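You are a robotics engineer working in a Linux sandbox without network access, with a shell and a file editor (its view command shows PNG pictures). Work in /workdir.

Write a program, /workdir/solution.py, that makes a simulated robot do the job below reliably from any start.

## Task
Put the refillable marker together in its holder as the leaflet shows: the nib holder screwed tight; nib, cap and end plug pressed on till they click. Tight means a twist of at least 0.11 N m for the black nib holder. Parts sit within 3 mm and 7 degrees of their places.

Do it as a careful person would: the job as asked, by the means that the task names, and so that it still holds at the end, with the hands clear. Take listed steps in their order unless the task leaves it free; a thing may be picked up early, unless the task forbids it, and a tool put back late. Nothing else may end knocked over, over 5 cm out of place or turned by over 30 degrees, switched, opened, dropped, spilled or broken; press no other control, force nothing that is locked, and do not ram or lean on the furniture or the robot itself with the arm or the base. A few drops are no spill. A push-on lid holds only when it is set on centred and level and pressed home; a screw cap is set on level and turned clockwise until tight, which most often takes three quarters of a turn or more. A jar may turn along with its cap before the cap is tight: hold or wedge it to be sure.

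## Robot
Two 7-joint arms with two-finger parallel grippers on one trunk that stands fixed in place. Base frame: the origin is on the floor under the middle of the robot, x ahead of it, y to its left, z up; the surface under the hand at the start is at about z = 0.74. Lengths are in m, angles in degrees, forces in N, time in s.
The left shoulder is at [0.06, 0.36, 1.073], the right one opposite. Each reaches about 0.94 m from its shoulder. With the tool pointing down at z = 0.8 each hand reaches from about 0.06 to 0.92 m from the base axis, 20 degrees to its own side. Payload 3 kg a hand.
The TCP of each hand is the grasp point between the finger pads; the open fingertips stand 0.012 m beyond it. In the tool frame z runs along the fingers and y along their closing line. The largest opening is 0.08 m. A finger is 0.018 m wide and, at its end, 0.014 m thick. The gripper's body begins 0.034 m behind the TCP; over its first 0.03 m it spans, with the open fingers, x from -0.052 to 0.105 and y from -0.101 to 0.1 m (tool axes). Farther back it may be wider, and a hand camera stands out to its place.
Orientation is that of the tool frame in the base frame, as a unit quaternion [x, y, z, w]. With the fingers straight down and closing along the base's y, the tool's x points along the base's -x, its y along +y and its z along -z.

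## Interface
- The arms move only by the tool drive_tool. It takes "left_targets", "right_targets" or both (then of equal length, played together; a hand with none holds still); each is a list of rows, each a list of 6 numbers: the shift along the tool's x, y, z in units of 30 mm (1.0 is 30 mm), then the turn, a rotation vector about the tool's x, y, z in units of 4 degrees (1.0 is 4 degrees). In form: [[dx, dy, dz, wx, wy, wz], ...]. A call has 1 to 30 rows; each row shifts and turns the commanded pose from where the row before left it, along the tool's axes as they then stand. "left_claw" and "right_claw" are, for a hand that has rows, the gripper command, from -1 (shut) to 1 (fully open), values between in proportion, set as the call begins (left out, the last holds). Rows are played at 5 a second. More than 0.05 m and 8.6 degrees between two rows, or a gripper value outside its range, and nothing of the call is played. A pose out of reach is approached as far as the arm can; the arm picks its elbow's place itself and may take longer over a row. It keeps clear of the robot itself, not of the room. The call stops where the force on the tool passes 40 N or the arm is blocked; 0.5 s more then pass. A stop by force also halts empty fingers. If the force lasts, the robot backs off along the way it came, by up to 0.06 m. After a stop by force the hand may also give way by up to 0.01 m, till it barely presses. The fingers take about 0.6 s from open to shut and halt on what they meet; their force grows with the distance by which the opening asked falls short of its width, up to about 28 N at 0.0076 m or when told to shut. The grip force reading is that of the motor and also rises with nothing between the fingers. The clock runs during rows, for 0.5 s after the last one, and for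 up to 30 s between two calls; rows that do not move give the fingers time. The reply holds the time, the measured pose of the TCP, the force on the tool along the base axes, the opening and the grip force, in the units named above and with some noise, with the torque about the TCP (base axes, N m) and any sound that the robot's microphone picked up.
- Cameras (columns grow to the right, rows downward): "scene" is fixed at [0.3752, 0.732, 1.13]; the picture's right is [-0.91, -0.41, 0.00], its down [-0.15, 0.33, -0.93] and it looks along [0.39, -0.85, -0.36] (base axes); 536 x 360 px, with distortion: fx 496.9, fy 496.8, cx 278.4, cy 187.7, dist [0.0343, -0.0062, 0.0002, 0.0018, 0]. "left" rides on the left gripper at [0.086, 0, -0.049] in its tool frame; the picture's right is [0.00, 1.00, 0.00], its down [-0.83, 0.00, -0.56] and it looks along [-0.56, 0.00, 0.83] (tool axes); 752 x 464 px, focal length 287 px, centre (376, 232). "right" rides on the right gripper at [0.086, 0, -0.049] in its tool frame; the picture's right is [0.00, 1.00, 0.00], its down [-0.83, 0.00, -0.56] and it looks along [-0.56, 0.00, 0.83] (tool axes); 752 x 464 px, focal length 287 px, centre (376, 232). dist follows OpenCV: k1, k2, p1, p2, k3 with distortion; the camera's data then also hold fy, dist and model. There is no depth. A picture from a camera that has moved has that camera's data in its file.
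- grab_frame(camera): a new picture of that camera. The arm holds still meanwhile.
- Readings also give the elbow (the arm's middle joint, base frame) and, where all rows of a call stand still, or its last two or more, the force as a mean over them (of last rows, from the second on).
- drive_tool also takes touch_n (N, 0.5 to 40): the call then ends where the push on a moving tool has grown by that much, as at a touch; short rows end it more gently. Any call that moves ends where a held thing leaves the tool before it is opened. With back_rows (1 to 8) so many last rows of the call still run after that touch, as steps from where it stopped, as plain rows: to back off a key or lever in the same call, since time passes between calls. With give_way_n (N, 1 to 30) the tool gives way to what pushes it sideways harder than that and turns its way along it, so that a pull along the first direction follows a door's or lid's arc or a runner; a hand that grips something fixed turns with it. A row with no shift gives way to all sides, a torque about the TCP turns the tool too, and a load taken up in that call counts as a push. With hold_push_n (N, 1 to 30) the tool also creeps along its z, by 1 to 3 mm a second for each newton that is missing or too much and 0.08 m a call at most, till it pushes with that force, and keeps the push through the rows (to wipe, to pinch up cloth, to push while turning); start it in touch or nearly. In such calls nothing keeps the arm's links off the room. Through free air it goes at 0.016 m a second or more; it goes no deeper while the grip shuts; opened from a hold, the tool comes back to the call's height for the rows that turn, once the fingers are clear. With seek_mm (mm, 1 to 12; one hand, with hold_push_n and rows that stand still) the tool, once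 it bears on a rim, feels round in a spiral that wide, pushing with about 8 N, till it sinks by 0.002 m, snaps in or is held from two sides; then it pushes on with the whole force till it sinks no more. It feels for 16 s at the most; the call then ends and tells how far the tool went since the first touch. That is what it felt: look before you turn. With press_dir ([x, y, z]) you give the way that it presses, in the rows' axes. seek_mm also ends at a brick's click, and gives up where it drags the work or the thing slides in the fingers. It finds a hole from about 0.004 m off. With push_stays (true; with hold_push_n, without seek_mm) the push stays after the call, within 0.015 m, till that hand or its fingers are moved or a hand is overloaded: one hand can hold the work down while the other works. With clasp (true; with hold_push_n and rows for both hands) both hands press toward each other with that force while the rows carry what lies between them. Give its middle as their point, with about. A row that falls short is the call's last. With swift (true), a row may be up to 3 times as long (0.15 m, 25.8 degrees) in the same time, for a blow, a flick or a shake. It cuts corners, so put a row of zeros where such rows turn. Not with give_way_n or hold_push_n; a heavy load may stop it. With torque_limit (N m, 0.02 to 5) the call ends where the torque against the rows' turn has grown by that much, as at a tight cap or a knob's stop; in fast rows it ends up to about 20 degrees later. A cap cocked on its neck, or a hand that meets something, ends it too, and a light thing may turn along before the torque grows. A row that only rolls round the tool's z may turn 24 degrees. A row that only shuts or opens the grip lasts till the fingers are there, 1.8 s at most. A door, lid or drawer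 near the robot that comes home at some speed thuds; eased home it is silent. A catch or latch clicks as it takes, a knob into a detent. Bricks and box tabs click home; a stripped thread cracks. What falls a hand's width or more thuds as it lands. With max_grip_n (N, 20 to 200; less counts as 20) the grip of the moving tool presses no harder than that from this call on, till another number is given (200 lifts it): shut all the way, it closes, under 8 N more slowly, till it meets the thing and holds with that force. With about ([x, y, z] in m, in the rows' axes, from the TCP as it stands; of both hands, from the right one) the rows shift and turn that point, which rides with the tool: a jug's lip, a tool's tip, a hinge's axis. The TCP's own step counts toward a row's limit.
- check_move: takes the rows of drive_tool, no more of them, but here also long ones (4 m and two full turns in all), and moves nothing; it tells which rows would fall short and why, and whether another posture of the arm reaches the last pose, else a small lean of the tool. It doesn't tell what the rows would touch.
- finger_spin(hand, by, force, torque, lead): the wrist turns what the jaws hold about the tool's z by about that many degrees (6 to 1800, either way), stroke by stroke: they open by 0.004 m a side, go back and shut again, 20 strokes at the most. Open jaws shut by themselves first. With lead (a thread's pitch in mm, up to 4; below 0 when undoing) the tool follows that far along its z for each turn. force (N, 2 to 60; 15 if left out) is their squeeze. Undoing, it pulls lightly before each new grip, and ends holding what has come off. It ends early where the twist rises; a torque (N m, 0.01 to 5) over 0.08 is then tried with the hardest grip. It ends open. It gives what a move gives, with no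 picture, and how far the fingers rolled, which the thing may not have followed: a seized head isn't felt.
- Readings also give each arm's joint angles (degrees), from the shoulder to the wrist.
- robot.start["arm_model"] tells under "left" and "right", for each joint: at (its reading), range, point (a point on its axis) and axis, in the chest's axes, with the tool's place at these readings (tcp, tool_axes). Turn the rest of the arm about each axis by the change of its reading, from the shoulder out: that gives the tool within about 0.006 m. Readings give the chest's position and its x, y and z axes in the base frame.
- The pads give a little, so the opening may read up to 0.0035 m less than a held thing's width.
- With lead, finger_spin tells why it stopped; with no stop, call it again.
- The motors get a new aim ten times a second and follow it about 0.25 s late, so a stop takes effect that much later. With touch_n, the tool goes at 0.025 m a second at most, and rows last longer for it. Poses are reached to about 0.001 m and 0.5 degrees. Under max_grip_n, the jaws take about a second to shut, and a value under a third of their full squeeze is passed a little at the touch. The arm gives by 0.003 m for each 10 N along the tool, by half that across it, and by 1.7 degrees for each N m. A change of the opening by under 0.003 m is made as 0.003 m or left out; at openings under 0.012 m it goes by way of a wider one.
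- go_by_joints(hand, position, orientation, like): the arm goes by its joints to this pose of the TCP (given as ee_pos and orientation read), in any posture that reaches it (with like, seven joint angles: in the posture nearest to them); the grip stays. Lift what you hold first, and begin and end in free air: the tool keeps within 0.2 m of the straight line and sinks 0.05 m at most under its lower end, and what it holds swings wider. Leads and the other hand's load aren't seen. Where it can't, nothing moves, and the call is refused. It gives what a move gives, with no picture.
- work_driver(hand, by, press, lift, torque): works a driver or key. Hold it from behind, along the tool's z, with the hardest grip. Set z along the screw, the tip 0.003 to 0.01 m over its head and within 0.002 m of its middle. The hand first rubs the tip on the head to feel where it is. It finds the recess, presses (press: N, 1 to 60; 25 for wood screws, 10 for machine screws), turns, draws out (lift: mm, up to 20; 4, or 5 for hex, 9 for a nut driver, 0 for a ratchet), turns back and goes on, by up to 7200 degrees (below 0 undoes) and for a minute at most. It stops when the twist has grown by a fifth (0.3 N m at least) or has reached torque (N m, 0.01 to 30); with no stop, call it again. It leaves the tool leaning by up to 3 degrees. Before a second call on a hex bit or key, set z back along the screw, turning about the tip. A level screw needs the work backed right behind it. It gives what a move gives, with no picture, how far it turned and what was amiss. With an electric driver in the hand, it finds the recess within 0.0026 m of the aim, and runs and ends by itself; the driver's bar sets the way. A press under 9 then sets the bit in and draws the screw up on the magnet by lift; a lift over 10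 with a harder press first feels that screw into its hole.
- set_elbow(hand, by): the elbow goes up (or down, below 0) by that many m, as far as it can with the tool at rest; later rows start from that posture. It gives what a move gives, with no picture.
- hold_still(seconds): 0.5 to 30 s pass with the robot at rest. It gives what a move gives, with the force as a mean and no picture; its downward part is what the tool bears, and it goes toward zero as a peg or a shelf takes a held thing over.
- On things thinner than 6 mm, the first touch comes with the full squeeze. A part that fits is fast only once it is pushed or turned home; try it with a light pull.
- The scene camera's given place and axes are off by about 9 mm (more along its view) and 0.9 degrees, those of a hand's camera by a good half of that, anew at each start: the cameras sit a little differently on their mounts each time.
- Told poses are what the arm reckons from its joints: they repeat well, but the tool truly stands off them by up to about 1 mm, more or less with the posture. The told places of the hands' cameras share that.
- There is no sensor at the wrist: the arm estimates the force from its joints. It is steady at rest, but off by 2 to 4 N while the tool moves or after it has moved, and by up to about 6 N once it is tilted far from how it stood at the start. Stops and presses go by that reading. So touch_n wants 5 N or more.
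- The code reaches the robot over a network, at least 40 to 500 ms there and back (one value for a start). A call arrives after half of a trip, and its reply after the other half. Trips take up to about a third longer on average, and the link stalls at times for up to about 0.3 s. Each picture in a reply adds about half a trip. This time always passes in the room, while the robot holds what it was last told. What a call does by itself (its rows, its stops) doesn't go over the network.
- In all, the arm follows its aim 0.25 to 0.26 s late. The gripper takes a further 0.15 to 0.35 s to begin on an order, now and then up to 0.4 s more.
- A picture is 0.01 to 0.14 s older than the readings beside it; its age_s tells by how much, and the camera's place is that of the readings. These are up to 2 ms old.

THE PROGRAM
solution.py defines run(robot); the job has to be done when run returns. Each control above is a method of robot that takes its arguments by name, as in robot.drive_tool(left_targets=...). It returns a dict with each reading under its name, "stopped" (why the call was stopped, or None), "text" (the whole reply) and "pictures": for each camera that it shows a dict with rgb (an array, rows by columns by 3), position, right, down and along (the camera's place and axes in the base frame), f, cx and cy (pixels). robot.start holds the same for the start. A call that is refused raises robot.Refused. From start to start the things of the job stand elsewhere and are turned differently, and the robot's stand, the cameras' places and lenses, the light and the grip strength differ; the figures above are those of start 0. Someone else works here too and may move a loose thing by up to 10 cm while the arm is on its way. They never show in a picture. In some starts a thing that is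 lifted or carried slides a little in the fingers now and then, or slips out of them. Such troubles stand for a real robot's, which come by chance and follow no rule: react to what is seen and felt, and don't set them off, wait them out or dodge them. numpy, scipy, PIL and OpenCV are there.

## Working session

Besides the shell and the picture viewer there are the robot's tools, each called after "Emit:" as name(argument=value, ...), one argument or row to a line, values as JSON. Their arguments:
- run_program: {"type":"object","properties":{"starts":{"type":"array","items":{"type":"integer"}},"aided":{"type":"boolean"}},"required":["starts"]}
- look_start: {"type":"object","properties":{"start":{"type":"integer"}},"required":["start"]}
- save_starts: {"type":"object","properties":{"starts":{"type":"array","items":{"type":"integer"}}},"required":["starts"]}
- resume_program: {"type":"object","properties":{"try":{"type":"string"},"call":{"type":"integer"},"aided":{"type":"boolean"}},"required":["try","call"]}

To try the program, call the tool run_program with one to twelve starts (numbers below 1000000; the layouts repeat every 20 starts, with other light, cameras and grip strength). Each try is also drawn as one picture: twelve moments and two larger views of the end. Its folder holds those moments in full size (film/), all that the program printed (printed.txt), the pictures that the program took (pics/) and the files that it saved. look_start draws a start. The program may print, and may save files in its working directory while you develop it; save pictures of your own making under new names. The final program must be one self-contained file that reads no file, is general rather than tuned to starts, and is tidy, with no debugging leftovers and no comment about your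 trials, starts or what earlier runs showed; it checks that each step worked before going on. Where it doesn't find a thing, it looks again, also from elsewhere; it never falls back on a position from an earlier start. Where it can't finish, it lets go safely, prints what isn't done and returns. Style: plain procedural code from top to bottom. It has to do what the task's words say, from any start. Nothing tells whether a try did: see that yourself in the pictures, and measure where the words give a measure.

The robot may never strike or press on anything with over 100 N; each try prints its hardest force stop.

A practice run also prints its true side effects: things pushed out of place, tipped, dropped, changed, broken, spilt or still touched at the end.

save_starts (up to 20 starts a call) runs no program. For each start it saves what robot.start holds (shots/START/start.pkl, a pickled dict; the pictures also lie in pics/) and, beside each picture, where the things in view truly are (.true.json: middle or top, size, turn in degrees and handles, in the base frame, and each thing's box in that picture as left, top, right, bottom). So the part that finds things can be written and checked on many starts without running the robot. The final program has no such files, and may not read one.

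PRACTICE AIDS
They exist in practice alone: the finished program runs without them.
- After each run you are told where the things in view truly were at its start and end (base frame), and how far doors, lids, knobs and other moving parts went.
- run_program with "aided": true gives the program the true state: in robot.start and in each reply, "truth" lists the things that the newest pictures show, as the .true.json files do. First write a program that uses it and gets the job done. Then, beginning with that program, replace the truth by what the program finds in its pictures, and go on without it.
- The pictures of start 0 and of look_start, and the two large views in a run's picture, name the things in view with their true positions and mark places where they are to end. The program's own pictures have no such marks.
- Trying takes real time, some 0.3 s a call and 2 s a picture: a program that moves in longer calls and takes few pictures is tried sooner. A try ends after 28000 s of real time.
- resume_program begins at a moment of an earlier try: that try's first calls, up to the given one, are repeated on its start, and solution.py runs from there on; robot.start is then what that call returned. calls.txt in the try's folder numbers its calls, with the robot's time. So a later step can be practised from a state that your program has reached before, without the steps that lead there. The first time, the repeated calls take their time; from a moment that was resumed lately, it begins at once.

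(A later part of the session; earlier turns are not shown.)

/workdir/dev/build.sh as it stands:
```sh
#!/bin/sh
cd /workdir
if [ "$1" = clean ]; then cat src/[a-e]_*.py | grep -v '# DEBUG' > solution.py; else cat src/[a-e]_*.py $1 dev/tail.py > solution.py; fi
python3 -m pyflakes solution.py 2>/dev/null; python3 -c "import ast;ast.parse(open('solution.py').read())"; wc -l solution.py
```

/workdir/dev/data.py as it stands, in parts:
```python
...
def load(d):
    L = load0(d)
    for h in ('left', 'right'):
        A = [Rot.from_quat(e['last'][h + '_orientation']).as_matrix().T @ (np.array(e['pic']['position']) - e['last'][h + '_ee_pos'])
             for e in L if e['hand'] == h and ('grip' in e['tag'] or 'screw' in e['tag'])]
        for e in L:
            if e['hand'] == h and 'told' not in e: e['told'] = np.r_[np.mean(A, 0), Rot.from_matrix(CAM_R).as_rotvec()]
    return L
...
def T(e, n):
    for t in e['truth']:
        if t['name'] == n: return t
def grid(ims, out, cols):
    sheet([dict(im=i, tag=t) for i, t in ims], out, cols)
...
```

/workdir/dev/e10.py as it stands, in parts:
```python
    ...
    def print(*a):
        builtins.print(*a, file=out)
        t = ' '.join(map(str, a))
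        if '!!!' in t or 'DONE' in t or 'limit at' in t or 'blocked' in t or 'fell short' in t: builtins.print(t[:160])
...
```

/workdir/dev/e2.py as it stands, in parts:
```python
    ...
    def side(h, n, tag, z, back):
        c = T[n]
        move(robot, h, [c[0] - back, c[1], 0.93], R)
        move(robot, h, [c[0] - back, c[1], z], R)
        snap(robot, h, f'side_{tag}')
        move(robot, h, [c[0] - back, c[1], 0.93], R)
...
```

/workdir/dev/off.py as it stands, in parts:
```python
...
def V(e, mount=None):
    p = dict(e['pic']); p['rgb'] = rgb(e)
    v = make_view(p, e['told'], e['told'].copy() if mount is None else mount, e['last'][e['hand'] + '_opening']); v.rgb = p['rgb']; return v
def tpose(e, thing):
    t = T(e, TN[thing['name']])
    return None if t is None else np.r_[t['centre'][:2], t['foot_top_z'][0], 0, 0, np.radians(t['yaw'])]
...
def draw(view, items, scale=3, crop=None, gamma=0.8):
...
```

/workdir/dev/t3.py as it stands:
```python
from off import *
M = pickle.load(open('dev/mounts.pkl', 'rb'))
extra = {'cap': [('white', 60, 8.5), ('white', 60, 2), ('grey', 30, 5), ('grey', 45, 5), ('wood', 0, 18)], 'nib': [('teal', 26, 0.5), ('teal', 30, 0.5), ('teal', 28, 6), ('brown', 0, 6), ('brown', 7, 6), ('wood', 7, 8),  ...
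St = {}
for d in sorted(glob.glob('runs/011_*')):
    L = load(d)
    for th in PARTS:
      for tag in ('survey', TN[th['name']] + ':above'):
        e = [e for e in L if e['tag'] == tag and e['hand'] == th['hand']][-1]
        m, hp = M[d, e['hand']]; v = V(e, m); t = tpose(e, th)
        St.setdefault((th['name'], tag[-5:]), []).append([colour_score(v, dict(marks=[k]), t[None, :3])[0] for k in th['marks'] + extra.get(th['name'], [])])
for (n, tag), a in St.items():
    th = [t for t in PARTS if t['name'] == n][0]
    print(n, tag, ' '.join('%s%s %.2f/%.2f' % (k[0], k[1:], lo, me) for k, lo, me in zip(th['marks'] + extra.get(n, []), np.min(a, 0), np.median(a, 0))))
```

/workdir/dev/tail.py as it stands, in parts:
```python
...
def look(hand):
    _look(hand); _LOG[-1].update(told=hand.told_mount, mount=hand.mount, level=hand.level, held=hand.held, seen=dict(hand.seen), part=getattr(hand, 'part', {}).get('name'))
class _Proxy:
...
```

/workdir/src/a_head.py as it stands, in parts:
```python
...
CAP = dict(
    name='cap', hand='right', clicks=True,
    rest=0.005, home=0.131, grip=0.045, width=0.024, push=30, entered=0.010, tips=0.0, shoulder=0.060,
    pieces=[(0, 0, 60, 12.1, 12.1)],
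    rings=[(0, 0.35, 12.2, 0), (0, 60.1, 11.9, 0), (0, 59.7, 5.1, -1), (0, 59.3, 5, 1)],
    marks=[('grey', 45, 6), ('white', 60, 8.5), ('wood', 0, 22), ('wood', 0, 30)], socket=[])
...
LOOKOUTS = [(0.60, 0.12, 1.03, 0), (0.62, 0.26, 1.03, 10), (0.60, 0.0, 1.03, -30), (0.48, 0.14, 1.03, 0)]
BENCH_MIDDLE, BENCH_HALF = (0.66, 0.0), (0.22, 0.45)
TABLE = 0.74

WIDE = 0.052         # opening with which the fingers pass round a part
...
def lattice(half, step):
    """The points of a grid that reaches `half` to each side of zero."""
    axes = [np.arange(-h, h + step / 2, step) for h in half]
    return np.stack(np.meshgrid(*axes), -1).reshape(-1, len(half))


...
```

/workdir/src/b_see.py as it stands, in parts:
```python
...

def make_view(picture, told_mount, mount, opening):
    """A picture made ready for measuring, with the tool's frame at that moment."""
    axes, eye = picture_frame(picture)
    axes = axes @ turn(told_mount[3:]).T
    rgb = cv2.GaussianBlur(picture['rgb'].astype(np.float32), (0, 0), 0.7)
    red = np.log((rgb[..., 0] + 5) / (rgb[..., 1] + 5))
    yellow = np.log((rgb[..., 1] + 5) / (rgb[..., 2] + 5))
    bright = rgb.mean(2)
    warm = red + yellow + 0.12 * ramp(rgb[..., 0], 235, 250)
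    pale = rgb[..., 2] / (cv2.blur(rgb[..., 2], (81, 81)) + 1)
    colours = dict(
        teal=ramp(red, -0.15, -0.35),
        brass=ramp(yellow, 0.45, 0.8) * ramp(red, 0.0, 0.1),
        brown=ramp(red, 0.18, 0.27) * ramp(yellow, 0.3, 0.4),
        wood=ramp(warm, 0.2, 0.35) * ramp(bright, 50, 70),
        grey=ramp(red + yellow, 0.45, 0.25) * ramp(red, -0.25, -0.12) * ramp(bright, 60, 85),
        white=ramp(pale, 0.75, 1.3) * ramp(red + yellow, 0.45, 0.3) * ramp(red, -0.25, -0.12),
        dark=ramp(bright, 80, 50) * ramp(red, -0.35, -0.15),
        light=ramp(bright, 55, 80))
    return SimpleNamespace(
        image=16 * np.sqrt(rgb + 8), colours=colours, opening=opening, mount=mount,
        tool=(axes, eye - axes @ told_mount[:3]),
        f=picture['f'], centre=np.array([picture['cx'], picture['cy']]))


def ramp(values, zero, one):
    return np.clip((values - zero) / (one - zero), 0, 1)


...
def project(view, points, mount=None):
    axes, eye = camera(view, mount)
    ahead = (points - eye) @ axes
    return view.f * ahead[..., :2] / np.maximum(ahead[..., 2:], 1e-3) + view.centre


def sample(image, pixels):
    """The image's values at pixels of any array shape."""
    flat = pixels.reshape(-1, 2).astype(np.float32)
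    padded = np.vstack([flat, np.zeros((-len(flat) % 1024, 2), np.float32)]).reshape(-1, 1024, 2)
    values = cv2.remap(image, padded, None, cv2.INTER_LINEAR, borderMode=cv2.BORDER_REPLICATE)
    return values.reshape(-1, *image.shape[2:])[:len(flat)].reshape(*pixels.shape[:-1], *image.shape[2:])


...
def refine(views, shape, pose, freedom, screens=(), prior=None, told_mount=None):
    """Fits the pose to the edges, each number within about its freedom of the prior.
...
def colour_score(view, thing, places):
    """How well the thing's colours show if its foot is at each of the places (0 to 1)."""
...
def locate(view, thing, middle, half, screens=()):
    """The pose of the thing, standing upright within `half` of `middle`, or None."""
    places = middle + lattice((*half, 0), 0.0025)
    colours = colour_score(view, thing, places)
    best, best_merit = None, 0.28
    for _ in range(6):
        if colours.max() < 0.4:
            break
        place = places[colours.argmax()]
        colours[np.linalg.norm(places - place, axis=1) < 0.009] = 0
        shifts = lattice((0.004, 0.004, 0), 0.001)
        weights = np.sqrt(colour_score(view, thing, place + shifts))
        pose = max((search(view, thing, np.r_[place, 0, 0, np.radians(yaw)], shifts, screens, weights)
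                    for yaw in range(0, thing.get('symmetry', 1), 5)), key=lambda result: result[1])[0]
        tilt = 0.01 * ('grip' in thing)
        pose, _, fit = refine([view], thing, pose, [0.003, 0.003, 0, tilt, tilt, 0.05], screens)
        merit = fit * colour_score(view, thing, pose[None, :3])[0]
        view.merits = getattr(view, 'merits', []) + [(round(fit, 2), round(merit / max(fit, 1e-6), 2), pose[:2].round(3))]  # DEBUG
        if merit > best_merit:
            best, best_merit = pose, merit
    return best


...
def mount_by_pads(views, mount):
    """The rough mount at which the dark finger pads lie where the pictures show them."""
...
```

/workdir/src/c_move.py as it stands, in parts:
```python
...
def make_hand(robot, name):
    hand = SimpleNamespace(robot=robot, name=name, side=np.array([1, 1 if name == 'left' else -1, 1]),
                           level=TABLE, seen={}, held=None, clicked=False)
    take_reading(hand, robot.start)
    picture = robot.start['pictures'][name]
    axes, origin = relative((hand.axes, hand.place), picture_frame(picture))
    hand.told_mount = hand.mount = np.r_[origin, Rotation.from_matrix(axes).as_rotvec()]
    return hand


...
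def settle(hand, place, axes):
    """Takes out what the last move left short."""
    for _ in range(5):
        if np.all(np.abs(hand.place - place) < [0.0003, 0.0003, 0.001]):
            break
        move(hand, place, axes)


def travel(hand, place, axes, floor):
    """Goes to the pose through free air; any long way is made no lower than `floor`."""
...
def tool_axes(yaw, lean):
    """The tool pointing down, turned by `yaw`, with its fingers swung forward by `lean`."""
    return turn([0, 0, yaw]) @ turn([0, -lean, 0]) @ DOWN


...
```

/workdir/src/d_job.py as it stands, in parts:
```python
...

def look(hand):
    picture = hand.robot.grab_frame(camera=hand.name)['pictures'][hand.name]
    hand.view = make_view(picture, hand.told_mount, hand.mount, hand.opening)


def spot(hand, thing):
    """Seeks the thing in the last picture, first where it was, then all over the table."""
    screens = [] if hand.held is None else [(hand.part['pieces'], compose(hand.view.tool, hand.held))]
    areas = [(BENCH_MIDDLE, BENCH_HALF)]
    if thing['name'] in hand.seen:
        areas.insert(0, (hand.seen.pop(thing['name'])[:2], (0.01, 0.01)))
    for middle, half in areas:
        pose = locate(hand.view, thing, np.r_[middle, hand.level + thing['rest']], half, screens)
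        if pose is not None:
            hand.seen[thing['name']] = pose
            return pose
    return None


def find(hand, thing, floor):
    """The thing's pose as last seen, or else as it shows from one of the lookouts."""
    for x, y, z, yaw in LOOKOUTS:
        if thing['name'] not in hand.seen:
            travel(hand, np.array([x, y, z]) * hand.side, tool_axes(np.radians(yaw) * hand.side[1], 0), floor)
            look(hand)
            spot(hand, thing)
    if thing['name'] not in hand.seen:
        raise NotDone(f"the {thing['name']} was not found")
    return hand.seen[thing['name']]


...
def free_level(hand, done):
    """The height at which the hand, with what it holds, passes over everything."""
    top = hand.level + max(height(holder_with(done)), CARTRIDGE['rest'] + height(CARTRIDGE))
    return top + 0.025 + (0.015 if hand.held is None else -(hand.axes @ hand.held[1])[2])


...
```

Emit:
run_program(
  starts=[200,208],
  aided=true,
)

```text
start 200: the program ran to its end; ended at 404 s after 283 calls; force stops 0; side effects: none; picture: runs/013_start200/film.png
truly, at the start (base frame, m): steel marker holder middle [0.698, 0.083, 0.764], turned -163.0 degrees; marker barrel middle [0.734, 0.301, 0.797], turned -111.0 degrees; teal ink cartridge middle [0.706, 0.231, 0.799], turned -111.0 degrees; teal collar middle [0.647, 0.294, 0.754], turned -111.0 degrees; black nib holder middle [0.729, -0.082, 0.766], turned -90.0 degrees; felt nib middle [0.649, -0.082, 0.764], turned -90.0 degrees; white marker cap middle [0.729, -0.158, 0.775], turned -90.0 degrees; teal end plug middle [0.649, -0.158, 0.754], turned -90.0 degrees; barrel tray middle [0.683, 0.28, 0.753], turned -111.0 degrees; nib tray middle [0.689, -0.12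, 0.75], turned -90.0 degrees
truly, at the end (base frame, m): steel marker holder middle [0.698, 0.083, 0.764], turned -163.0 degrees; marker barrel middle [0.698, 0.083, 0.814], turned -165.0 degrees; teal ink cartridge middle [0.698, 0.084, 0.828], turned -127.0 degrees; teal collar middle [0.698, 0.083, 0.851], turned -136.0 degrees; black nib holder middle [0.698, 0.083, 0.876], turned -70.0 degrees; felt nib middle [0.698, 0.083, 0.9], turned -66.0 degrees; white marker cap middle [0.729, -0.158, 0.775], turned -90.0 degrees; teal end plug middle [0.649, -0.158, 0.754], turned -90.0 degrees; barrel tray middle [0.683, 0.28, 0.753], turned -111.0 degrees; nib tray middle [0.689, -0.119, 0.75], turned -90.0 degrees
Stopped: the cap was not found. Not fitted: cap, end plug
{'pick_up': 6, 'choose_grip': 5, 'still_held': 15, 'lower_in': 5}

start 208: the program ran to its end; ended at 522 s after 391 calls; force stops 0; side effects: none; picture: runs/013_start208/film.png
truly, at the start (base frame, m): steel marker holder middle [0.794, 0.029, 0.764], turned 73.0 degrees; marker barrel middle [0.77, 0.264, 0.797], turned -88.0 degrees; teal ink cartridge middle [0.773, 0.188, 0.799], turned -88.0 degrees; teal collar middle [0.693, 0.223, 0.754], turned -88.0 degrees; black nib holder middle [0.779, -0.132, 0.766], turned -90.0 degrees; felt nib middle [0.699, -0.132, 0.764], turned -90.0 degrees; white marker cap middle [0.779, -0.208, 0.775], turned -90.0 degrees; teal end plug middle [0.699, -0.208, 0.754], turned -90.0 degrees; nib tray middle [0.739, -0.17, 0.75], turned -90.0 degrees; barrel tray middle [0.731, 0.225, 0.753], turned -88.0 degrees
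truly, at the end (base frame, m): steel marker holder middle [0.794, 0.029, 0.764], turned 73.0 degrees; marker barrel middle [0.794, 0.029, 0.814], turned -109.0 degrees; teal ink cartridge middle [0.795, 0.029, 0.828], turned -103.0 degrees; teal collar middle [0.794, 0.029, 0.851], turned -107.0 degrees; black nib holder middle [0.794, 0.029, 0.876], turned -69.0 degrees; felt nib middle [0.794, 0.029, 0.9], turned -72.0 degrees; white marker cap middle [0.794, 0.029, 0.901], turned -71.0 degrees; teal end plug middle [0.794, 0.029, 0.933], turned -73.0 degrees; barrel tray middle [0.731, 0.224, 0.753], turned -87.0 degrees; nib tray middle [0.739, -0.17, 0.75], turned -90.0 degrees
The marker is put together.
{}
```

```bash
cd /workdir; grep -n 'spot\|fit_part' runs/013_start200/full.txt | grep -i 'cap\|None' | cut -c1-200; cat >> dev/off.py <<'E'
def W(e):
    "view as the program made it"
    return V(e, e['mount'])
def byn(L, n): return [e for e in L if e['n'] == n][0]
E
python3 - <<'E'
import sys; sys.path.insert(0,'dev')
from off import *
L=load('runs/013_start200')
E=[e for e in L if 'survey' in e['tag'] and e['hand']=='right']+L[-4:]
ims=[]
for e in E[:3]:
    v=W(e); t=tpose(e,CAP); ims.append((draw(v,[(CAP,t)],4,(400,400)),e['tag'][:20]))
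    print([round(float(colour_score(v, dict(marks=[k]), t[None, :3])[0]),2) for k in CAP['marks']], refine([v],CAP,t,[.003,.003,0,.01,.01,.05])[2])
    v.merits=[]; locate(v,CAP,np.r_[BENCH_MIDDLE,0.745],BENCH_HALF); print(v.merits)
ims.append((cv2.resize(rgb(E[0]),(648,400))[:,124:524].copy(),''))
grid(ims,'m1.png',4)
E
```

```text
296:  > spot r cap
297:  < spot None [(0.35, 0.62), (0.3, 0.64)]
505:> fit_part r cap ..
511:    > spot r cap
512:    < spot None [(0.3, 0.64), (0.22, 0.64)]
515:    > spot r cap
516:    < spot None [(0.15, 0.6), (0.14, 0.57)]
519:    > spot r cap
520:    < spot None [(0.28, 0.68), (0.24, 0.71)]
523:    > spot r cap
524:    < spot None [(0.14, 0.72), (0.12, 0.75)]
[1.0, 1.0, 0.22, 0.23] 0.8426583409309387
[(0.28, np.float64(0.66), array([0.72, 0.21])), (0.31, np.float64(0.64), array([0.72, 0.22])), (0.17, np.float64(0.69), array([ 0.64, -0.13])), (0.15, np.float64(0.66), array([ 0.66, -0.09])), (0.34, np.float64(0.62), array([0.73, 0.23])), (0.12, np.float64(0.66), array([ 0.66, -0.09]))]
[1.0, 1.0, 0.24, 0.24] 0.8494380116462708
[(0.16, np.float64(0.63), array([0.72, 0.21])), (0.31, np.float64(0.68), array([0.73, 0.23])), (0.16, np.float64(0.67), array([ 0.64, -0.13])), (0.15, np.float64(0.63), array([ 0.64, -0.09])), (0.05, np.float64(0.65), array([ 0.68, -0.09])), (0.08, np.float64(0.64), array([ 0.66, -0.09]))]
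[1.0, 1.0, 0.3, 0.31] 0.7522414326667786
[(0.13, np.float64(0.57), array([ 0.66, -0.09])), (0.13, np.float64(0.61), array([ 0.67, -0.09])), (0.12, np.float64(0.58), array([ 0.65, -0.11])), (0.18, np.float64(0.49), array([ 0.63, -0.09])), (0.12, np.float64(0.64), array([ 0.66, -0.1 ])), (0.12, np.float64(0.57), array([ 0.65, -0.1 ]))]
```

View /workdir/m1.png

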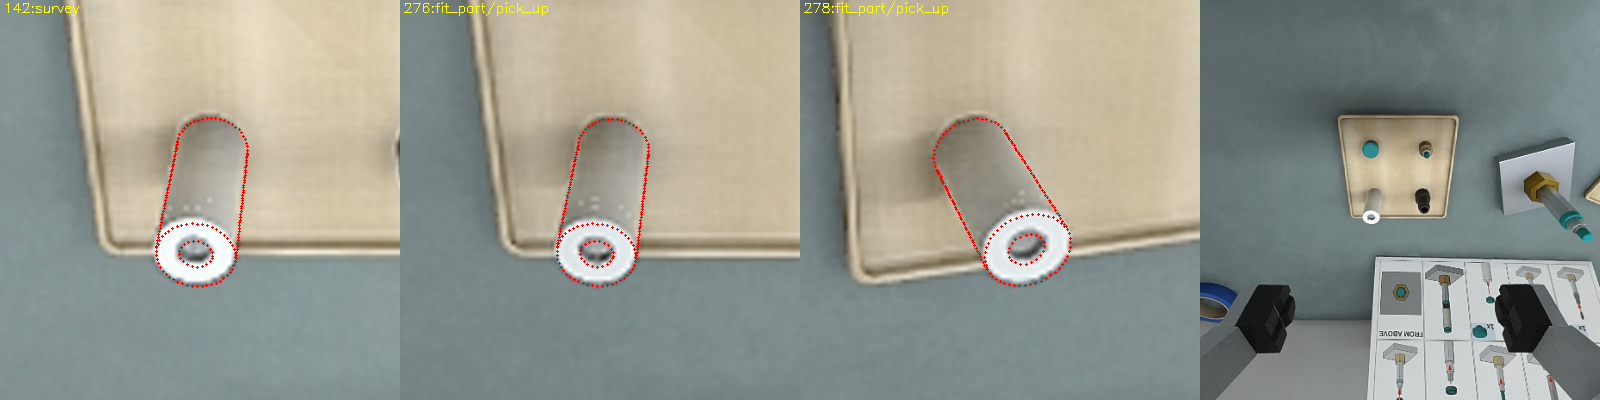

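```bash
cd /workdir; cat > dev/t9.py <<'E'
from off import *
def ab(c): c = np.array(c, float); return np.array([np.log((c[0]+5)/(c[1]+5)), np.log((c[1]+5)/(c[2]+5))])
rows = []
for d in sorted(glob.glob('runs/011_*') + glob.glob('runs/013_*')):
    L = load(d)
    for h in ('left', 'right'):
        e = [e for e in L if e['hand'] == h and ('survey' in e['tag'])][0]
        v = V(e, mount_by_pads([V(e)], e['told']) if e['last'][h + '_opening'] > 0.07 else e.get('mount')); im = v.rgb.astype(np.float32)
        tr = T(e, 'nib tray' if h == 'right' else 'barrel tray')
        px = project(v, np.r_[tr['centre'][:2], 0.745] + lattice((0.015, 0.015, 0), 0.003))
        wood = np.median(sample(im, px), 0)
        med = np.median(im.reshape(-1, 3), 0)
        top = np.median(im[:100].reshape(-1, 3), 0)
        fing = np.median(np.vstack([im[425:455, 130:170].reshape(-1, 3), im[425:455, 590:630].reshape(-1, 3)]), 0)
        rows.append(np.r_[ab(wood), ab(med), ab(top), ab(fing), wood.mean(), med.mean()])
a = np.array(rows)
print('mean', a.mean(0)); print('std', a.std(0)); print('min', a.min(0)); print('max', a.max(0))
for k, n in ((2, 'med'), (4, 'top'), (6, 'fing')):
    x = a[:, :2] - a[:, k:k + 2]; print(n, x.mean(0), x.std(0), x.min(0), x.max(0), 'sum', x.sum(1).min().round(2), x.sum(1).max().round(2))
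print(a[-4:])
r = []
for k in range(20):
    s = pickle.load(open(f'shots/{k}/start.pkl', 'rb'))
    for h in ('left', 'right'):
        im = s['pictures'][h]['rgb']; r.append(np.r_[ab(np.median(im.reshape(-1, 3), 0)), ab(np.median(im[:100].reshape(-1, 3), 0)), im.mean()])
r = np.array(r); print(r.min(0), r.mean(0), r.max(0))
E
python3 dev/t9.py
```

```text
mean [  0.14   0.27  -0.03   0.1   -0.04   0.09   0.02   0.09 184.78 130.14]
std [ 0.04  0.04  0.03  0.04  0.03  0.04  0.03  0.04 25.98 13.82]
min [  0.05   0.18  -0.11   0.01  -0.12   0.    -0.05   0.   132.31 104.  ]
max [  0.22   0.36   0.05   0.18   0.03   0.18   0.08   0.16 222.36 153.33]
med [0.17 0.17] [0.03 0.02] [0.06 0.12] [0.19 0.21] sum 0.18 0.4
top [0.18 0.18] [0.04 0.02] [0.06 0.14] [0.21 0.21] sum 0.2 0.41
fing [0.11 0.18] [0.04 0.03] [-0.    0.12] [0.16 0.22] sum 0.12 0.37
[[  0.12   0.21  -0.06   0.04  -0.07   0.04   0.02   0.05 193.23 120.67]
 [  0.09   0.2   -0.11   0.01  -0.12   0.    -0.05   0.   187.29 118.33]
 [  0.18   0.28  -0.01   0.1   -0.02   0.1    0.08   0.16 173.11 104.  ]
 [  0.14   0.31  -0.05   0.11  -0.05   0.11   0.02   0.11 211.86 134.67]]
[ -0.07   0.02  -0.1    0.01 113.3 ] [ -0.02   0.09  -0.03   0.09 138.95] [  0.05   0.14   0.04   0.13 183.38]
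```

```bash
cd /workdir; python3 - <<'E'
s=open('src/b_see.py').read()
s=s.replace("def make_view(picture, told_mount, mount, opening):","def make_view(picture, told_mount, mount, balance, opening):")
s=s.replace("""    rgb = cv2.GaussianBlur(picture['rgb'].astype(np.float32), (0, 0), 0.7)
""","""    raw = cv2.GaussianBlur(picture['rgb'].astype(np.float32), (0, 0), 0.7)
    rgb = raw * balance.astype(np.float32)
""").replace("0.12 * ramp(rgb[..., 0], 235, 250)","0.12 * ramp(raw[..., 0], 235, 250)")
s=s.replace("colours=colours, opening=opening, mount=mount,","colours=colours, median=np.median(raw, (0, 1)), opening=opening, mount=mount,")
open('src/b_see.py','w').write(s)
s=open('src/c_move.py').read()
s=s.replace("level=TABLE, seen={},","level=TABLE, balance=np.ones(3), seen={},")
open('src/c_move.py','w').write(s)
s=open('src/d_job.py').read()
s=s.replace("hand.told_mount, hand.mount, hand.opening)","hand.told_mount, hand.mount, hand.balance, hand.opening)")
s=s.replace('''    for x, y, z, yaw in LOOKOUTS:
        if thing['name'] not in hand.seen:
            travel(hand, np.array([x, y, z]) * hand.side, tool_axes(np.radians(yaw) * hand.side[1], 0), floor)
            look(hand)
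            spot''','''    for lookout in LOOKOUTS:
        if thing['name'] not in hand.seen:
            look_from(hand, lookout, floor)
            spot''')
s=s.replace('''def spot(''','''def look_from(hand, lookout, floor):
    travel(hand, lookout[:3] * hand.side, tool_axes(np.radians(lookout[3]) * hand.side[1], 0), floor)
    look(hand)


def spot(''')
s=s.replace('''        look(hand)
        hand.mount = mount_by_pads''','''        look_from(hand, LOOKOUTS[0], free_level(hand, []))
        hand.balance = BENCH_COLOUR / hand.view.median
        hand.mount = mount_by_pads''')
open('src/d_job.py','w').write(s)
s=open('src/a_head.py').read()
s=s.replace("TABLE = 0.74\n","BENCH_COLOUR = np.array([130, 134, 121])    # every picture's colours are scaled to give the bench this one\nTABLE = 0.74\n")
open('src/a_head.py','w').write(s)
s=open('dev/off.py').read()
s=s.replace("e['told'].copy() if mount is None else mount, e['last']","e['told'].copy() if mount is None else mount, e.get('balance', np.ones(3)), e['last']")
s+='''
_load = load
def load(d):
    L = _load(d)
    for h in ('left', 'right'):
        sv = [e for e in L if e['hand'] == h and 'survey' in e['tag']]
        for e in L:
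            if e['hand'] == h and 'balance' not in e and sv: e['balance'] = sv[0].setdefault('b0', None) if sv[0].get('b0') is not None else sv[0].__setitem__('b0', BENCH_COLOUR / np.median(rgb(sv[0]), (0, 1))) or sv[0]['b0']
    return L
'''
open('dev/off.py','w').write(s)
s=open('dev/tail.py').read()
s=s.replace("level=hand.level,","level=hand.level, balance=hand.balance,")
open('dev/tail.py','w').write(s)
E
sed -i 's/^extra = .*/extra = {}/' dev/t3.py; python3 dev/t3.py | cut -c1-200; sed -n '/fit_part r nib holder/,/fit_part r nib \.\./p' runs/013_start208/full.txt | cut -c1-150 | head -60
```

```text
barrel urvey dark(105, 2) 0.80/1.00 brown(10, 15) 0.61/0.69 wood(0, 28) 1.00/1.00
barrel above dark(105, 2) 1.00/1.00 brown(10, 15) 0.58/0.68 wood(0, 28) 0.94/0.97
cartridge urvey teal(30, 2) 0.93/1.00 teal(65, 2) 0.98/1.00 teal(107, 2) 1.00/1.00 wood(0, 22) 0.89/0.92
cartridge above teal(30, 2) 0.95/1.00 teal(65, 2) 0.99/1.00 teal(107, 2) 1.00/1.00 wood(0, 22) 0.91/0.92
collar urvey teal(8, 10) 0.52/0.93 teal(6, 10.5) 0.73/0.91 wood(5, 2) 1.00/1.00 wood(-5, 22) 0.82/1.00
collar above teal(8, 10) 0.64/1.00 teal(6, 10.5) 0.98/1.00 wood(5, 2) 0.60/1.00 wood(-5, 22) 0.73/0.86
nib holder urvey dark(4, 8) 0.97/1.00 dark(22, 6) 0.94/0.97 dark(41, 4) 0.69/0.93 light(0, 24) 0.84/0.90
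nib holder above dark(4, 8) 0.99/1.00 dark(22, 6) 0.89/1.00 dark(41, 4) 0.89/1.00 light(0, 24) 0.60/0.78
nib urvey teal(26, 1) 0.82/1.00 brown(2, 8) 0.19/0.51 wood(0, 20) 0.92/1.00
nib above teal(26, 1) 1.00/1.00 brown(2, 8) 0.76/0.89 wood(0, 20) 0.86/0.91
cap urvey grey(45, 6) 1.00/1.00 white(60, 8.5) 0.99/1.00 wood(0, 22) 0.80/0.84 wood(0, 30) 0.83/0.86
cap above grey(45, 6) 0.88/0.98 white(60, 8.5) 0.51/0.82 wood(0, 22) 0.77/0.83 wood(0, 30) 0.83/0.87
end plug urvey teal(14, 2) 1.00/1.00 teal(14, 8) 0.72/1.00 wood(0, 24) 0.97/1.00
end plug above teal(14, 2) 1.00/1.00 teal(14, 8) 0.70/1.00 wood(0, 24) 0.95/1.00
> fit_part r nib holder ..
  > pick_up r nib holder ..
    125 t157 r [600.0, -119.8, 1029.2] [-0.1, 0.0, 0.0] F [-1.0, -1.2, -1.9] Mz -0.07 op 0.0521 0.1   
    > choose_grip r nib holder ..
    < choose_grip (-0.0000, 0.2094) 
    126 t159 r [774.7, -130.7, 921.4] [-0.0, -11.8, 0.1] F [-0.2, -1.2, -1.8] Mz 0.16 op 0.0521 0.0   
    127 t160 r [774.4, -132.9, 838.1] [-0.0, -12.0, 0.1] F [0.4, -0.3, -1.5] Mz 0.08 op 0.0521 0.1   
    128 picture 
    > spot r nib holder
    < spot [778.4, -132.3, 744.7] [0.0, -0.1, 0.0] [(0.63, 0.93), (0.58, 0.92)]
    129 t164 r [778.0, -132.4, 777.7] [-0.0, -12.0, 0.1] F [0.6, 0.0, -0.4] Mz 0.01 op 0.0521 0.1   
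    130 picture 
    > settle r [778.4, -132.0, 777.6] ..
      131 t165 r [779.0, -132.5, 777.6] [-0.0, -11.9, 0.1] F [-0.8, 0.2, -0.7] Mz -0.04 op 0.0521 0.0   
      132 t165 r [778.4, -131.7, 777.2] [0.0, -11.9, -0.5] F [-0.8, 0.6, -3.2] Mz -0.12 op 0.0521 0.1   
      133 t166 r [778.4, -131.7, 777.1] [-0.0, -11.9, 0.1] F [-0.6, -1.0, -2.7] Mz -0.11 op 0.0521 0.1   
      134 t167 r [778.5, -132.7, 778.3] [0.0, -11.9, 0.0] F [-0.2, 0.0, -2.7] Mz -0.07 op 0.0521 0.0   
      135 t168 r [778.4, -131.7, 777.2] [0.0, -12.4, 0.0] F [-0.5, 0.1, -2.3] Mz -0.04 op 0.0521 0.0   
    136 t169 r [778.4, -131.6, 777.3] [0.0, -12.4, 0.0] F [-0.5, 0.0, -2.1] Mz -0.04 op 0.0174 42.9   
    137 t170 r [778.1, -131.8, 818.1] [0.0, -12.4, 0.0] F [1.6, -0.6, -1.6] Mz -0.07 op 0.0174 43.5    {holder 779 -132 786 t0}
    > still_held r
      138 picture 
      > locate_along v nib holder [778.1, -131.8, 784.9] [0.0, -0.0, 0.0] -0.0210 0.0080
      < locate_along [778.4, -131.8, 784.9] [-0.0, 0.0, 0.0] [(0.75, 0), (0.77, -0.0), (0.76, -0.0)]
    < still_held True 
  > line_up r .. [0.0, 0.0]
    139 t172 r [777.5, -132.1, 938.7] [0.0, -12.4, 0.0] F [-0.1, -0.6, -2.0] Mz -0.12 op 0.0174 42.5    {holder 778 -132 907 t0}
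    140 t174 r [792.7, 28.7, 940.0] [-0.2, -12.1, 27.7] F [0.9, 0.9, -2.3] Mz -0.1 op 0.0174 43.0    {holder 793 29 908 t0}
    > still_held r
      141 picture  {holder 793 29 907 t0}
      > locate_along v nib holder [792.3, 28.7, 906.9] [-0.3, 0.3, 27.7] -0.0210 0.0080
      < locate_along [792.5, 28.8, 906.9] [-0.3, 0.3, 27.7] [(0.77, 0), (0.77, 0.0), (0.57, 0.4)]
    < still_held True 
    > spot r holder
    < spot [793.1, 28.5, 739.7] [0.0, 0.0, 73.1] [(0.8, 0.79), (0.29, 0.62)]
    142 t176 r [793.2, 28.5, 922.9] [0.3, -11.7, 28.1] F [-0.8, -1.2, -0.5] Mz 0.02 op 0.0174 42.9    {holder 794 29 890 t1}
    > still_held r
      143 picture  {holder 794 28 890 t1}
      > locate_along v nib holder [793.0, 28.5, 889.7] [-0.5, 1.2, 28.1] -0.0210 0.0080
      < locate_along [793.0, 28.6, 889.7] [-0.6, 1.1, 28.1] [(0.71, 0), (0.71, -0.1), (0.46, 1.2)]
    < still_held True 
    > spot r holder
    < spot [793.2, 28.3, 739.7] [0.0, 0.0, 73.2] [(0.79, 0.79), (0.25, 0.79)]
    > settle r [792.9, 28.1, 922.3] ..
      144 t177 r [793.3, 28.2, 921.3] [0.1, -12.1, 28.0] F [0.1, 0.0, -0.8] Mz -0.07 op 0.0174 43.2    {holder 794 28 889 t0}
      145 t178 r [792.2, 28.1, 922.3] [-0.0, -12.1, 27.6] F [-0.8, -1.2, -0.7] Mz -0.1 op 0.0174 43.0    {holder 793 28 890 t0}
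      146 t178 r [793.0, 28.2, 922.2] [0.1, -12.1, 28.0] F [-0.9, -1.5, -1.9] Mz -0.07 op 0.0174 43.2    {holder 794 28 890 t0}
  < line_up True 
  > lower_in r nib holder ..
    147 t180 r [793.3, 28.4, 898.8] [0.1, -12.1, 28.0] F [-0.1, -0.7, -0.2] Mz -0.11 op 0.0174 42.9 STOP stopped in row 7 (right hand): TOUCH   {holde
    > press r [793.0, 28.2, 893.3] 7
      148 t181 r [793.1, 27.5, 895.4] [0.1, -12.1, 28.0] F [1.1, 0.6, -1.0] Mz 0.07 op 0.0174 43.3    {barrel 794 29 762 t1} {cartridge 794 28 774 t0}
      149 t182 r [793.2, 28.8, 893.7] [0.0, -12.2, 28.0] F [0.0, 0.7, -0.2] Mz 0.1 op 0.0174 43.2    {barrel 794 29 762 t0} {cartridge 794 29 774 t0} 
      150 t183 r [792.7, 28.1, 893.4] [0.1, -12.5, 28.1] F [1.6, 2.8, 1.5] Mz 0.07 op 0.0174 43.0    {cartridge 794 28 774 t0} {collar 793 28 847 t0} 
      151 t184 r [793.0, 28.3, 893.3] [0.1, -12.3, 28.1] F [0.2, 1.8, 4.6] Mz 0.05 op 0.0174 42.3    {collar 794 28 847 t0} {holder 794 28 861 t0}
      152 t184 r [793.1, 28.1, 893.3] [0.2, -12.4, 28.2] F [-0.2, 2.6, 6.8] Mz 0.06 op 0.0174 42.5   
      153 t185 r [792.8, 28.3, 893.3] [0.1, -12.5, 28.1] F [1.2, 1.1, 8.4] Mz 0.13 op 0.0174 42.8    {holder 794 29 861 t0}
    > press r [793.0, 28.2, 893.3] 8
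  < lower_in True 
  > screw_tight r nib holder
```

```bash
cd /workdir; python3 - <<'E'
s=open('src/c_move.py').read()
s=s.replace("""    for _ in range(5):
        if np.all(np.abs(hand.place - place) < [0.0003, 0.0003, 0.001]):""","""    for _ in range(6):
        if np.linalg.norm((hand.place - place) / [0.0005, 0.0005, 0.0012]) < 1:""")
open('src/c_move.py','w').write(s)
E
dev/build.sh; cat > dev/tw.py <<'E'
import sys,re
for d in sys.argv[1:]:
    T=open(d+'/full.txt').read(); a=T.find('> screw_tight'); b=T.find('> let_go',a)
    M=[(float(m.group(1)),float(m.group(2))) for m in re.finditer(r'Mz (\S+) op (\S+)',T[a:b])]
    print(d[-4:], ' '.join('%d'%round(100*(M[i][0]-M[i+2][0])) for i in range(3,len(M)-2,5)))
E
python3 dev/tw.py runs/013_*; sed -n '/> screw_tight/,/fit_part r nib \.\./p' runs/013_start208/full.txt | cut -c1-190 | tail -26;  sed -n '/> lower_in l cartridge/,/> let_go/p' runs/013_start208/full.txt | cut -c1-160
```

```text
952 solution.py
t200 15 14 6 -16 0 -9 1 -7 1 -12 1 5 18 33
t208 0 -1 1 7 6 4 6 2 3 18 1 2 4 0 2 -1 10 2 8 5 9 4 7 9 10 16 16
    276 t387 r [793.4, 27.9, 886.0] [0.1, -12.2, 57.9] F [0.5, -0.7, -2.6] Mz -0.07 op 0.0174 25.5   
    277 t389 r [792.8, 28.3, 885.9] [-0.0, -12.1, -1.7] F [0.2, 1.3, -3.2] Mz -0.06 op 0.0171 24.8    {cartridge 794 28 774 t0}
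    278 t390 r [792.9, 28.4, 885.8] [-0.0, -11.9, -2.0] F [-0.1, -0.1, -3.8] Mz -0.17 op 0.0283 0.1    {cartridge 795 29 774 t0}
    279 t391 r [792.9, 28.5, 885.9] [-0.0, -11.9, -2.0] F [-0.1, -0.3, -3.8] Mz -0.16 op 0.0283 0.0   
    280 t394 r [793.5, 27.6, 886.3] [0.1, -11.7, 57.8] F [-0.2, -1.2, -3.0] Mz 0.04 op 0.0283 0.0   
    281 t395 r [793.6, 27.6, 886.3] [-0.0, -11.7, 57.8] F [0.3, -1.1, -3.0] Mz 0.04 op 0.0174 25.4   
    282 t398 r [792.5, 29.1, 886.2] [0.1, -12.3, -1.9] F [-0.1, -1.3, 0.5] Mz -0.01 op 0.0174 23.9   
    283 t398 r [792.3, 28.8, 884.8] [0.1, -12.3, -2.0] F [-0.7, -0.7, -0.8] Mz -0.16 op 0.0283 0.1   
    284 t400 r [792.3, 28.9, 885.1] [0.1, -12.3, -1.9] F [-0.9, -0.6, -0.9] Mz -0.17 op 0.0283 0.0   
    285 t402 r [793.2, 28.5, 886.1] [0.2, -12.2, 57.7] F [1.2, -0.3, -3.1] Mz 0.04 op 0.0283 0.1   
    286 t403 r [793.2, 28.6, 886.0] [0.3, -12.2, 57.7] F [0.7, 0.0, -2.6] Mz -0.01 op 0.0174 25.0    {cartridge 794 29 774 t0}
    287 t405 r [793.0, 28.2, 886.0] [0.1, -11.9, 32.9] F [-2.0, -0.4, -1.2] Mz 0.11 op 0.0174 24.6    {barrel 795 29 762 t1} {cartridge 795 29 774 t1} {collar 795 29 847 t1} {holder 795 29 8
    288 t406 r [792.9, 27.8, 885.6] [0.1, -11.9, 33.0] F [0.4, -0.8, -1.2] Mz -0.07 op 0.0283 0.1    {barrel 794 29 762 t0} {cartridge 795 29 774 t0} {collar 794 29 847 t0} {holder 794 29 85
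    289 t407 r [792.9, 27.9, 885.6] [0.1, -11.9, 33.0] F [0.3, -0.9, -1.0] Mz -0.05 op 0.0283 0.2   
  > let_go r
    290 t408 r [792.9, 27.9, 885.6] [0.1, -11.9, 33.0] F [0.4, -0.9, -1.2] Mz -0.05 op 0.0283 0.1   
    291 t409 r [792.9, 27.9, 885.7] [0.1, -11.9, 33.0] F [0.4, -0.8, -1.1] Mz -0.06 op 0.0524 0.0   
    292 t410 r [792.9, 27.9, 925.4] [0.1, -11.9, 33.0] F [0.7, -1.4, -1.5] Mz 0.1 op 0.0524 0.1   
  > standing_proud r nib holder ..
    293 picture 
    > spot r holder
    < spot [793.2, 28.3, 739.7] [0.0, 0.0, 73.1] [(0.82, 0.76), (0.23, 0.71)]
    > locate_along v nib holder [793.2, 28.3, 854.7] [0.0, 0.0, 73.1] 0 0.0270 ..
    < locate_along [793.3, 28.6, 854.1] [-0.0, -0.0, 73.1] [(0.57, 0), (0.71, -0.6), (0.59, -0.2)]
  < standing_proud -0.0006 
> fit_part r nib ..
  > lower_in l cartridge ..
    73 t94 l [793.9, 29.1, 973.3] [-0.3, -11.2, -23.9] F [-0.8, -0.5, 1.1] Mz 0.11 op 0.0101 42.9 STOP stopped in row 4 (left hand): TOUCH   {cartridge 794 28 8
    > press l [794.5, 29.2, 884.6] 7
      74 t96 l [794.8, 28.7, 961.7] [-0.3, -11.6, -23.9] F [-1.0, 0.8, 11.7] Mz 0.26 op 0.0101 43.3    {barrel 795 29 762 t1} {cartridge 795 28 851 t0}
    > press l [794.5, 29.2, 884.6] 28
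      75 t97 l [794.7, 29.4, 941.2] [-0.3, -11.6, -23.9] F [-0.5, -0.5, 12.2] Mz 0.15 op 0.0101 42.8    {barrel 794 29 762 t0} {cartridge 795 29 830 t0}
      76 t99 l [795.1, 29.1, 921.8] [-0.5, -11.6, -23.9] F [-0.3, 0.6, 12.6] Mz 0.24 op 0.0101 43.0    {cartridge 795 29 811 t0}
      77 t101 l [794.4, 29.3, 900.9] [-0.3, -11.7, -23.9] F [1.0, 0.6, 12.1] Mz 0.08 op 0.0101 43.2    {cartridge 794 29 790 t0}
      78 t102 l [795.0, 29.5, 886.3] [-0.4, -11.6, -23.9] F [0.0, 0.9, 11.6] Mz 0.19 op 0.0101 43.5    {cartridge 795 29 776 t0}
      79 t103 l [794.6, 28.7, 884.7] [-0.2, -11.7, -23.9] F [0.7, 1.6, 12.4] Mz 0.18 op 0.0101 42.7    {cartridge 795 28 774 t0}
      80 t104 l [794.7, 28.8, 884.7] [-0.3, -11.6, -23.9] F [-0.4, 1.7, 15.1] Mz 0.15 op 0.0101 43.6   
      81 t104 l [794.6, 28.8, 884.7] [-0.3, -11.8, -23.9] F [0.1, 1.8, 16.8] Mz 0.15 op 0.0101 42.7   
      82 t105 l [794.5, 29.2, 884.7] [-0.4, -11.9, -23.9] F [-0.1, 0.8, 19.6] Mz 0.14 op 0.0101 42.9    {cartridge 795 29 774 t0}
      83 t106 l [794.9, 28.8, 884.7] [-0.3, -11.9, -23.9] F [-0.3, 1.6, 21.9] Mz 0.11 op 0.0101 43.0    {cartridge 795 28 774 t0}
      84 t107 l [795.3, 29.2, 884.5] [-0.4, -12.0, -23.9] F [-0.8, 1.4, 24.6] Mz 0.11 op 0.0101 43.1    {barrel 795 29 762 t0} {cartridge 795 28 774 t1}
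      85 t108 l [795.2, 29.2, 884.5] [-0.3, -12.3, -23.9] F [-0.4, 1.3, 27.1] Mz 0.11 op 0.0101 43.2   
      86 t108 l [795.0, 29.1, 884.4] [-0.3, -12.5, -23.9] F [-0.4, 1.5, 29.3] Mz 0.06 op 0.0101 43.6    {barrel 794 29 762 t0} {cartridge 795 28 774 t0}
  < lower_in True 
  > let_go l
```

```bash
cd /workdir; for s in 108 37 100 106; do echo $s; grep stroke runs/011_start$s/full.txt | tail -7 | cut -c1-120; grep stroke runs/011_start$s/full.txt | awk '{printf "%s ", $4}'; echo; done; sed -n '/> screw_tight/,/> let_go/p' runs/013_start200/full.txt | cut -c1-125 | sed -n '3,17p;60,80p'
```

```text
108
  stroke 16 tw 0.02 [0.4, -1.1, 0.2] foot 0.855 75.0 -109.0 73.0  
  stroke 17 tw 0.00 [0.0, -2.1, 1.2] foot 0.855 16.0 -110.0 73.0  
  stroke 18 tw 0.09 [1.3, -1.5, 1.8] foot 0.855 -38.0 -110.0 73.0  
  stroke 19 tw 0.08 [0.6, -0.3, -0.1] foot 0.855 -39.0 -110.0 73.0  
  stroke 20 tw 0.06 [-0.6, -1.9, -1.3] foot 0.855 -39.0 -110.0 73.0  
  stroke 21 tw 0.05 [0.3, -1.9, 2.5] foot 0.855 -39.0 -110.0 73.0  
  stroke 22 tw 0.16 [-0.9, -2.0, 0.0] foot 0.855 -40.0 -110.0 73.0  
-0.01 0.04 0.00 0.05 0.00 0.02 0.03 0.03 0.01 -0.01 -0.04 0.05 0.05 0.00 0.00 -0.02 0.02 0.00 0.09 0.08 0.06 0.05 0.16 
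37
  stroke 12 tw 0.01 [0.1, 0.0, 0.6] foot 0.857 -52.0 -107.0 15.0  
  stroke 13 tw 0.06 [1.8, -2.1, -1.6] foot 0.857 -112.0 -108.0 15.0  
  stroke 14 tw -0.03 [-2.3, 0.4, -2.1] foot 0.856 -172.0 -108.0 15.0  
  stroke 15 tw 0.09 [-0.7, -1.3, -0.8] foot 0.856 129.0 -107.0 15.0  
  stroke 16 tw -0.03 [-0.1, -0.7, -0.9] foot 0.856 69.0 -107.0 15.0  
  stroke 17 tw -0.03 [-0.7, -1.7, 1.0] foot 0.855 9.0 -108.0 15.0  
  stroke 18 tw 0.14 [0.7, -1.9, -1.9] foot 0.855 -36.0 -108.0 15.0  
-0.01 0.01 0.11 -0.03 0.07 0.00 0.01 -0.05 -0.01 0.02 0.01 0.02 0.01 0.06 -0.03 0.09 -0.03 -0.03 0.14 
100
  stroke 5 tw 0.03 [2.7, -0.3, 3.4] foot 0.858 109.0 -166.0 -163.0  
  stroke 6 tw 0.07 [0.4, -0.6, -0.2] foot 0.857 9.0 -165.0 -163.0  
  stroke 7 tw -0.06 [2.2, -0.1, 3.9] foot 0.857 -91.0 -165.0 -163.0  
  stroke 8 tw 0.09 [1.2, 0.8, 1.0] foot 0.856 169.0 -165.0 -163.0  
  stroke 9 tw -0.02 [2.4, 0.4, 4.2] foot 0.856 69.0 -165.0 -163.0  
  stroke 10 tw 0.01 [3.7, -0.4, -0.1] foot 0.855 -31.0 -165.0 -163.0  
  stroke 11 tw 0.16 [-1.4, -0.6, 3.4] foot 0.855 -72.0 -166.0 -163.0  
0.01 0.00 0.05 -0.06 0.01 0.03 0.07 -0.06 0.09 -0.02 0.01 0.16 
106
  stroke 19 tw 0.10 [-1.5, -1.0, 0.4] foot 0.855 -76.0 -61.0 63.0  
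  stroke 20 tw 0.09 [1.0, -0.8, 0.0] foot 0.855 -77.0 -61.0 63.0  
  stroke 21 tw 0.09 [-0.5, -0.6, 0.7] foot 0.855 -77.0 -61.0 63.0  
  stroke 22 tw 0.04 [0.7, -1.1, -0.7] foot 0.855 -77.0 -61.0 63.0  
  stroke 23 tw 0.04 [-1.8, -0.4, 0.7] foot 0.855 -78.0 -61.0 63.0  
  stroke 24 tw 0.05 [0.3, -0.7, -0.2] foot 0.855 -78.0 -61.0 63.0  
  stroke 25 tw 0.06 [1.5, 0.8, -0.4] foot 0.855 -78.0 -61.0 63.0  
-0.01 0.03 0.03 0.03 0.01 0.00 0.02 0.01 0.01 -0.01 -0.02 0.11 0.08 0.09 0.07 0.09 0.09 0.08 0.11 0.10 0.09 0.09 0.04 0.04 0.05 0.06 
    167 t208 r [694.9, 83.4, 886.1] [0.3, 0.0, 85.2] F [1.4, -0.5, 0.6] Mz 0.01 op 0.0284 0.1    {collar 697 83 847 t0} {hold
    168 t209 r [695.0, 83.2, 886.0] [0.4, -0.1, 85.1] F [1.2, -0.1, 0.7] Mz 0.04 op 0.0224 23.8    {barrel 697 83 762 t2} {ca
    169 t213 r [697.5, 83.3, 892.1] [0.2, -0.1, -15.3] F [0.9, 1.0, 0.1] Mz -0.04 op 0.0224 24.2    {barrel 698 83 769 t0} {c
    170 t214 r [697.6, 83.4, 892.6] [0.2, -0.1, -15.2] F [0.9, 1.7, 1.1] Mz -0.19 op 0.0284 0.1    {barrel 698 83 762 t0} {ca
    171 t215 r [697.5, 83.4, 892.5] [0.2, -0.1, -15.2] F [1.4, 1.6, 1.1] Mz -0.19 op 0.0284 0.2   
    172 t219 r [697.2, 83.2, 892.2] [-0.1, 0.2, 84.7] F [0.7, 1.1, -0.1] Mz -0.1 op 0.0284 0.1   
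    173 t220 r [697.1, 83.3, 892.2] [-0.1, 0.2, 84.9] F [0.7, 1.0, 0.3] Mz -0.06 op 0.0172 26.7    {cartridge 697 84 774 t0} 
    174 t222 r [696.6, 82.8, 892.2] [-0.1, -0.1, 59.9] F [3.2, 1.0, 0.7] Mz -0.09 op 0.0172 25.9    {barrel 697 83 762 t1} {c
    175 t223 r [696.7, 82.9, 892.3] [0.3, 0.2, 59.9] F [1.7, -0.1, -0.6] Mz -0.22 op 0.0281 0.1    {barrel 698 83 762 t0} {ca
    176 t224 r [696.7, 82.8, 892.2] [0.3, 0.2, 59.9] F [1.8, -0.1, -0.5] Mz -0.23 op 0.0281 0.0   
    177 t225 r [696.6, 83.5, 891.0] [-0.1, 0.1, 85.1] F [0.5, 0.2, 0.9] Mz -0.04 op 0.0281 0.1   
    178 t227 r [696.6, 83.5, 891.5] [-0.1, 0.1, 84.9] F [0.6, 0.3, 0.4] Mz -0.03 op 0.0175 25.2    {barrel 697 83 762 t1} {ca
    179 t230 r [696.9, 83.7, 891.2] [0.4, -0.2, -15.2] F [1.3, -1.3, 1.6] Mz -0.23 op 0.0175 25.5    {barrel 697 84 762 t1} {
    180 t232 r [696.9, 83.6, 891.2] [0.4, -0.2, -15.2] F [1.0, -0.5, 1.5] Mz -0.29 op 0.0284 0.1    {barrel 698 83 762 t0} {c
    181 t233 r [696.9, 83.6, 891.1] [0.4, -0.2, -15.2] F [0.9, -0.5, 1.5] Mz -0.29 op 0.0284 0.1   
    224 t328 r [697.1, 83.1, 886.4] [0.1, -0.2, -14.7] F [2.0, 0.5, 3.8] Mz 0.08 op 0.0175 26.5    {barrel 698 83 762 t0} {ca
    225 t330 r [696.7, 83.0, 885.5] [0.1, -0.2, -15.3] F [1.6, 0.6, 1.0] Mz 0.03 op 0.0284 0.0   
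    226 t330 r [696.7, 83.1, 885.7] [0.2, -0.3, -15.2] F [1.4, 0.7, 1.0] Mz 0.03 op 0.0284 0.1   
    227 t334 r [696.9, 83.6, 887.0] [0.1, 0.2, 85.1] F [1.6, -0.1, 0.6] Mz -0.06 op 0.0284 0.0   
    228 t336 r [697.0, 83.4, 886.8] [0.1, 0.3, 85.1] F [1.9, -1.1, 0.5] Mz 0.01 op 0.0175 27.1    {barrel 697 83 762 t1} {car
    229 t339 r [696.5, 83.5, 886.7] [0.1, 0.1, -15.1] F [1.4, -0.6, 0.1] Mz 0.02 op 0.0175 26.6    {barrel 698 83 762 t0} {ca
    230 t340 r [696.5, 83.5, 886.7] [0.1, 0.1, -15.5] F [1.5, -0.5, 0.1] Mz -0.16 op 0.0284 0.0    {collar 697 83 847 t0}
    231 t342 r [696.5, 83.5, 886.7] [0.1, 0.1, -15.5] F [1.6, -0.6, 0.2] Mz -0.16 op 0.0284 0.1   
    232 t345 r [696.8, 82.9, 887.2] [0.2, -0.1, 85.2] F [0.7, 0.0, 0.6] Mz -0.15 op 0.0284 0.1   
    233 t346 r [696.8, 83.0, 887.3] [0.3, -0.1, 85.1] F [1.0, -0.2, 0.3] Mz -0.08 op 0.0175 26.9    {cartridge 697 84 774 t0}
    234 t348 r [696.9, 83.0, 887.2] [-0.2, -0.0, 60.2] F [0.9, 0.5, 3.4] Mz 0.17 op 0.0175 27.3    {cartridge 698 84 774 t0}
    235 t349 r [696.3, 82.7, 886.0] [-0.2, -0.0, 59.9] F [1.2, 0.4, 0.3] Mz -0.16 op 0.0284 0.1    {holder 698 83 855 t0}
    236 t350 r [696.4, 82.8, 886.2] [-0.3, 0.0, 59.8] F [1.0, 0.4, 0.4] Mz -0.16 op 0.0284 0.1   
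  > let_go r
```

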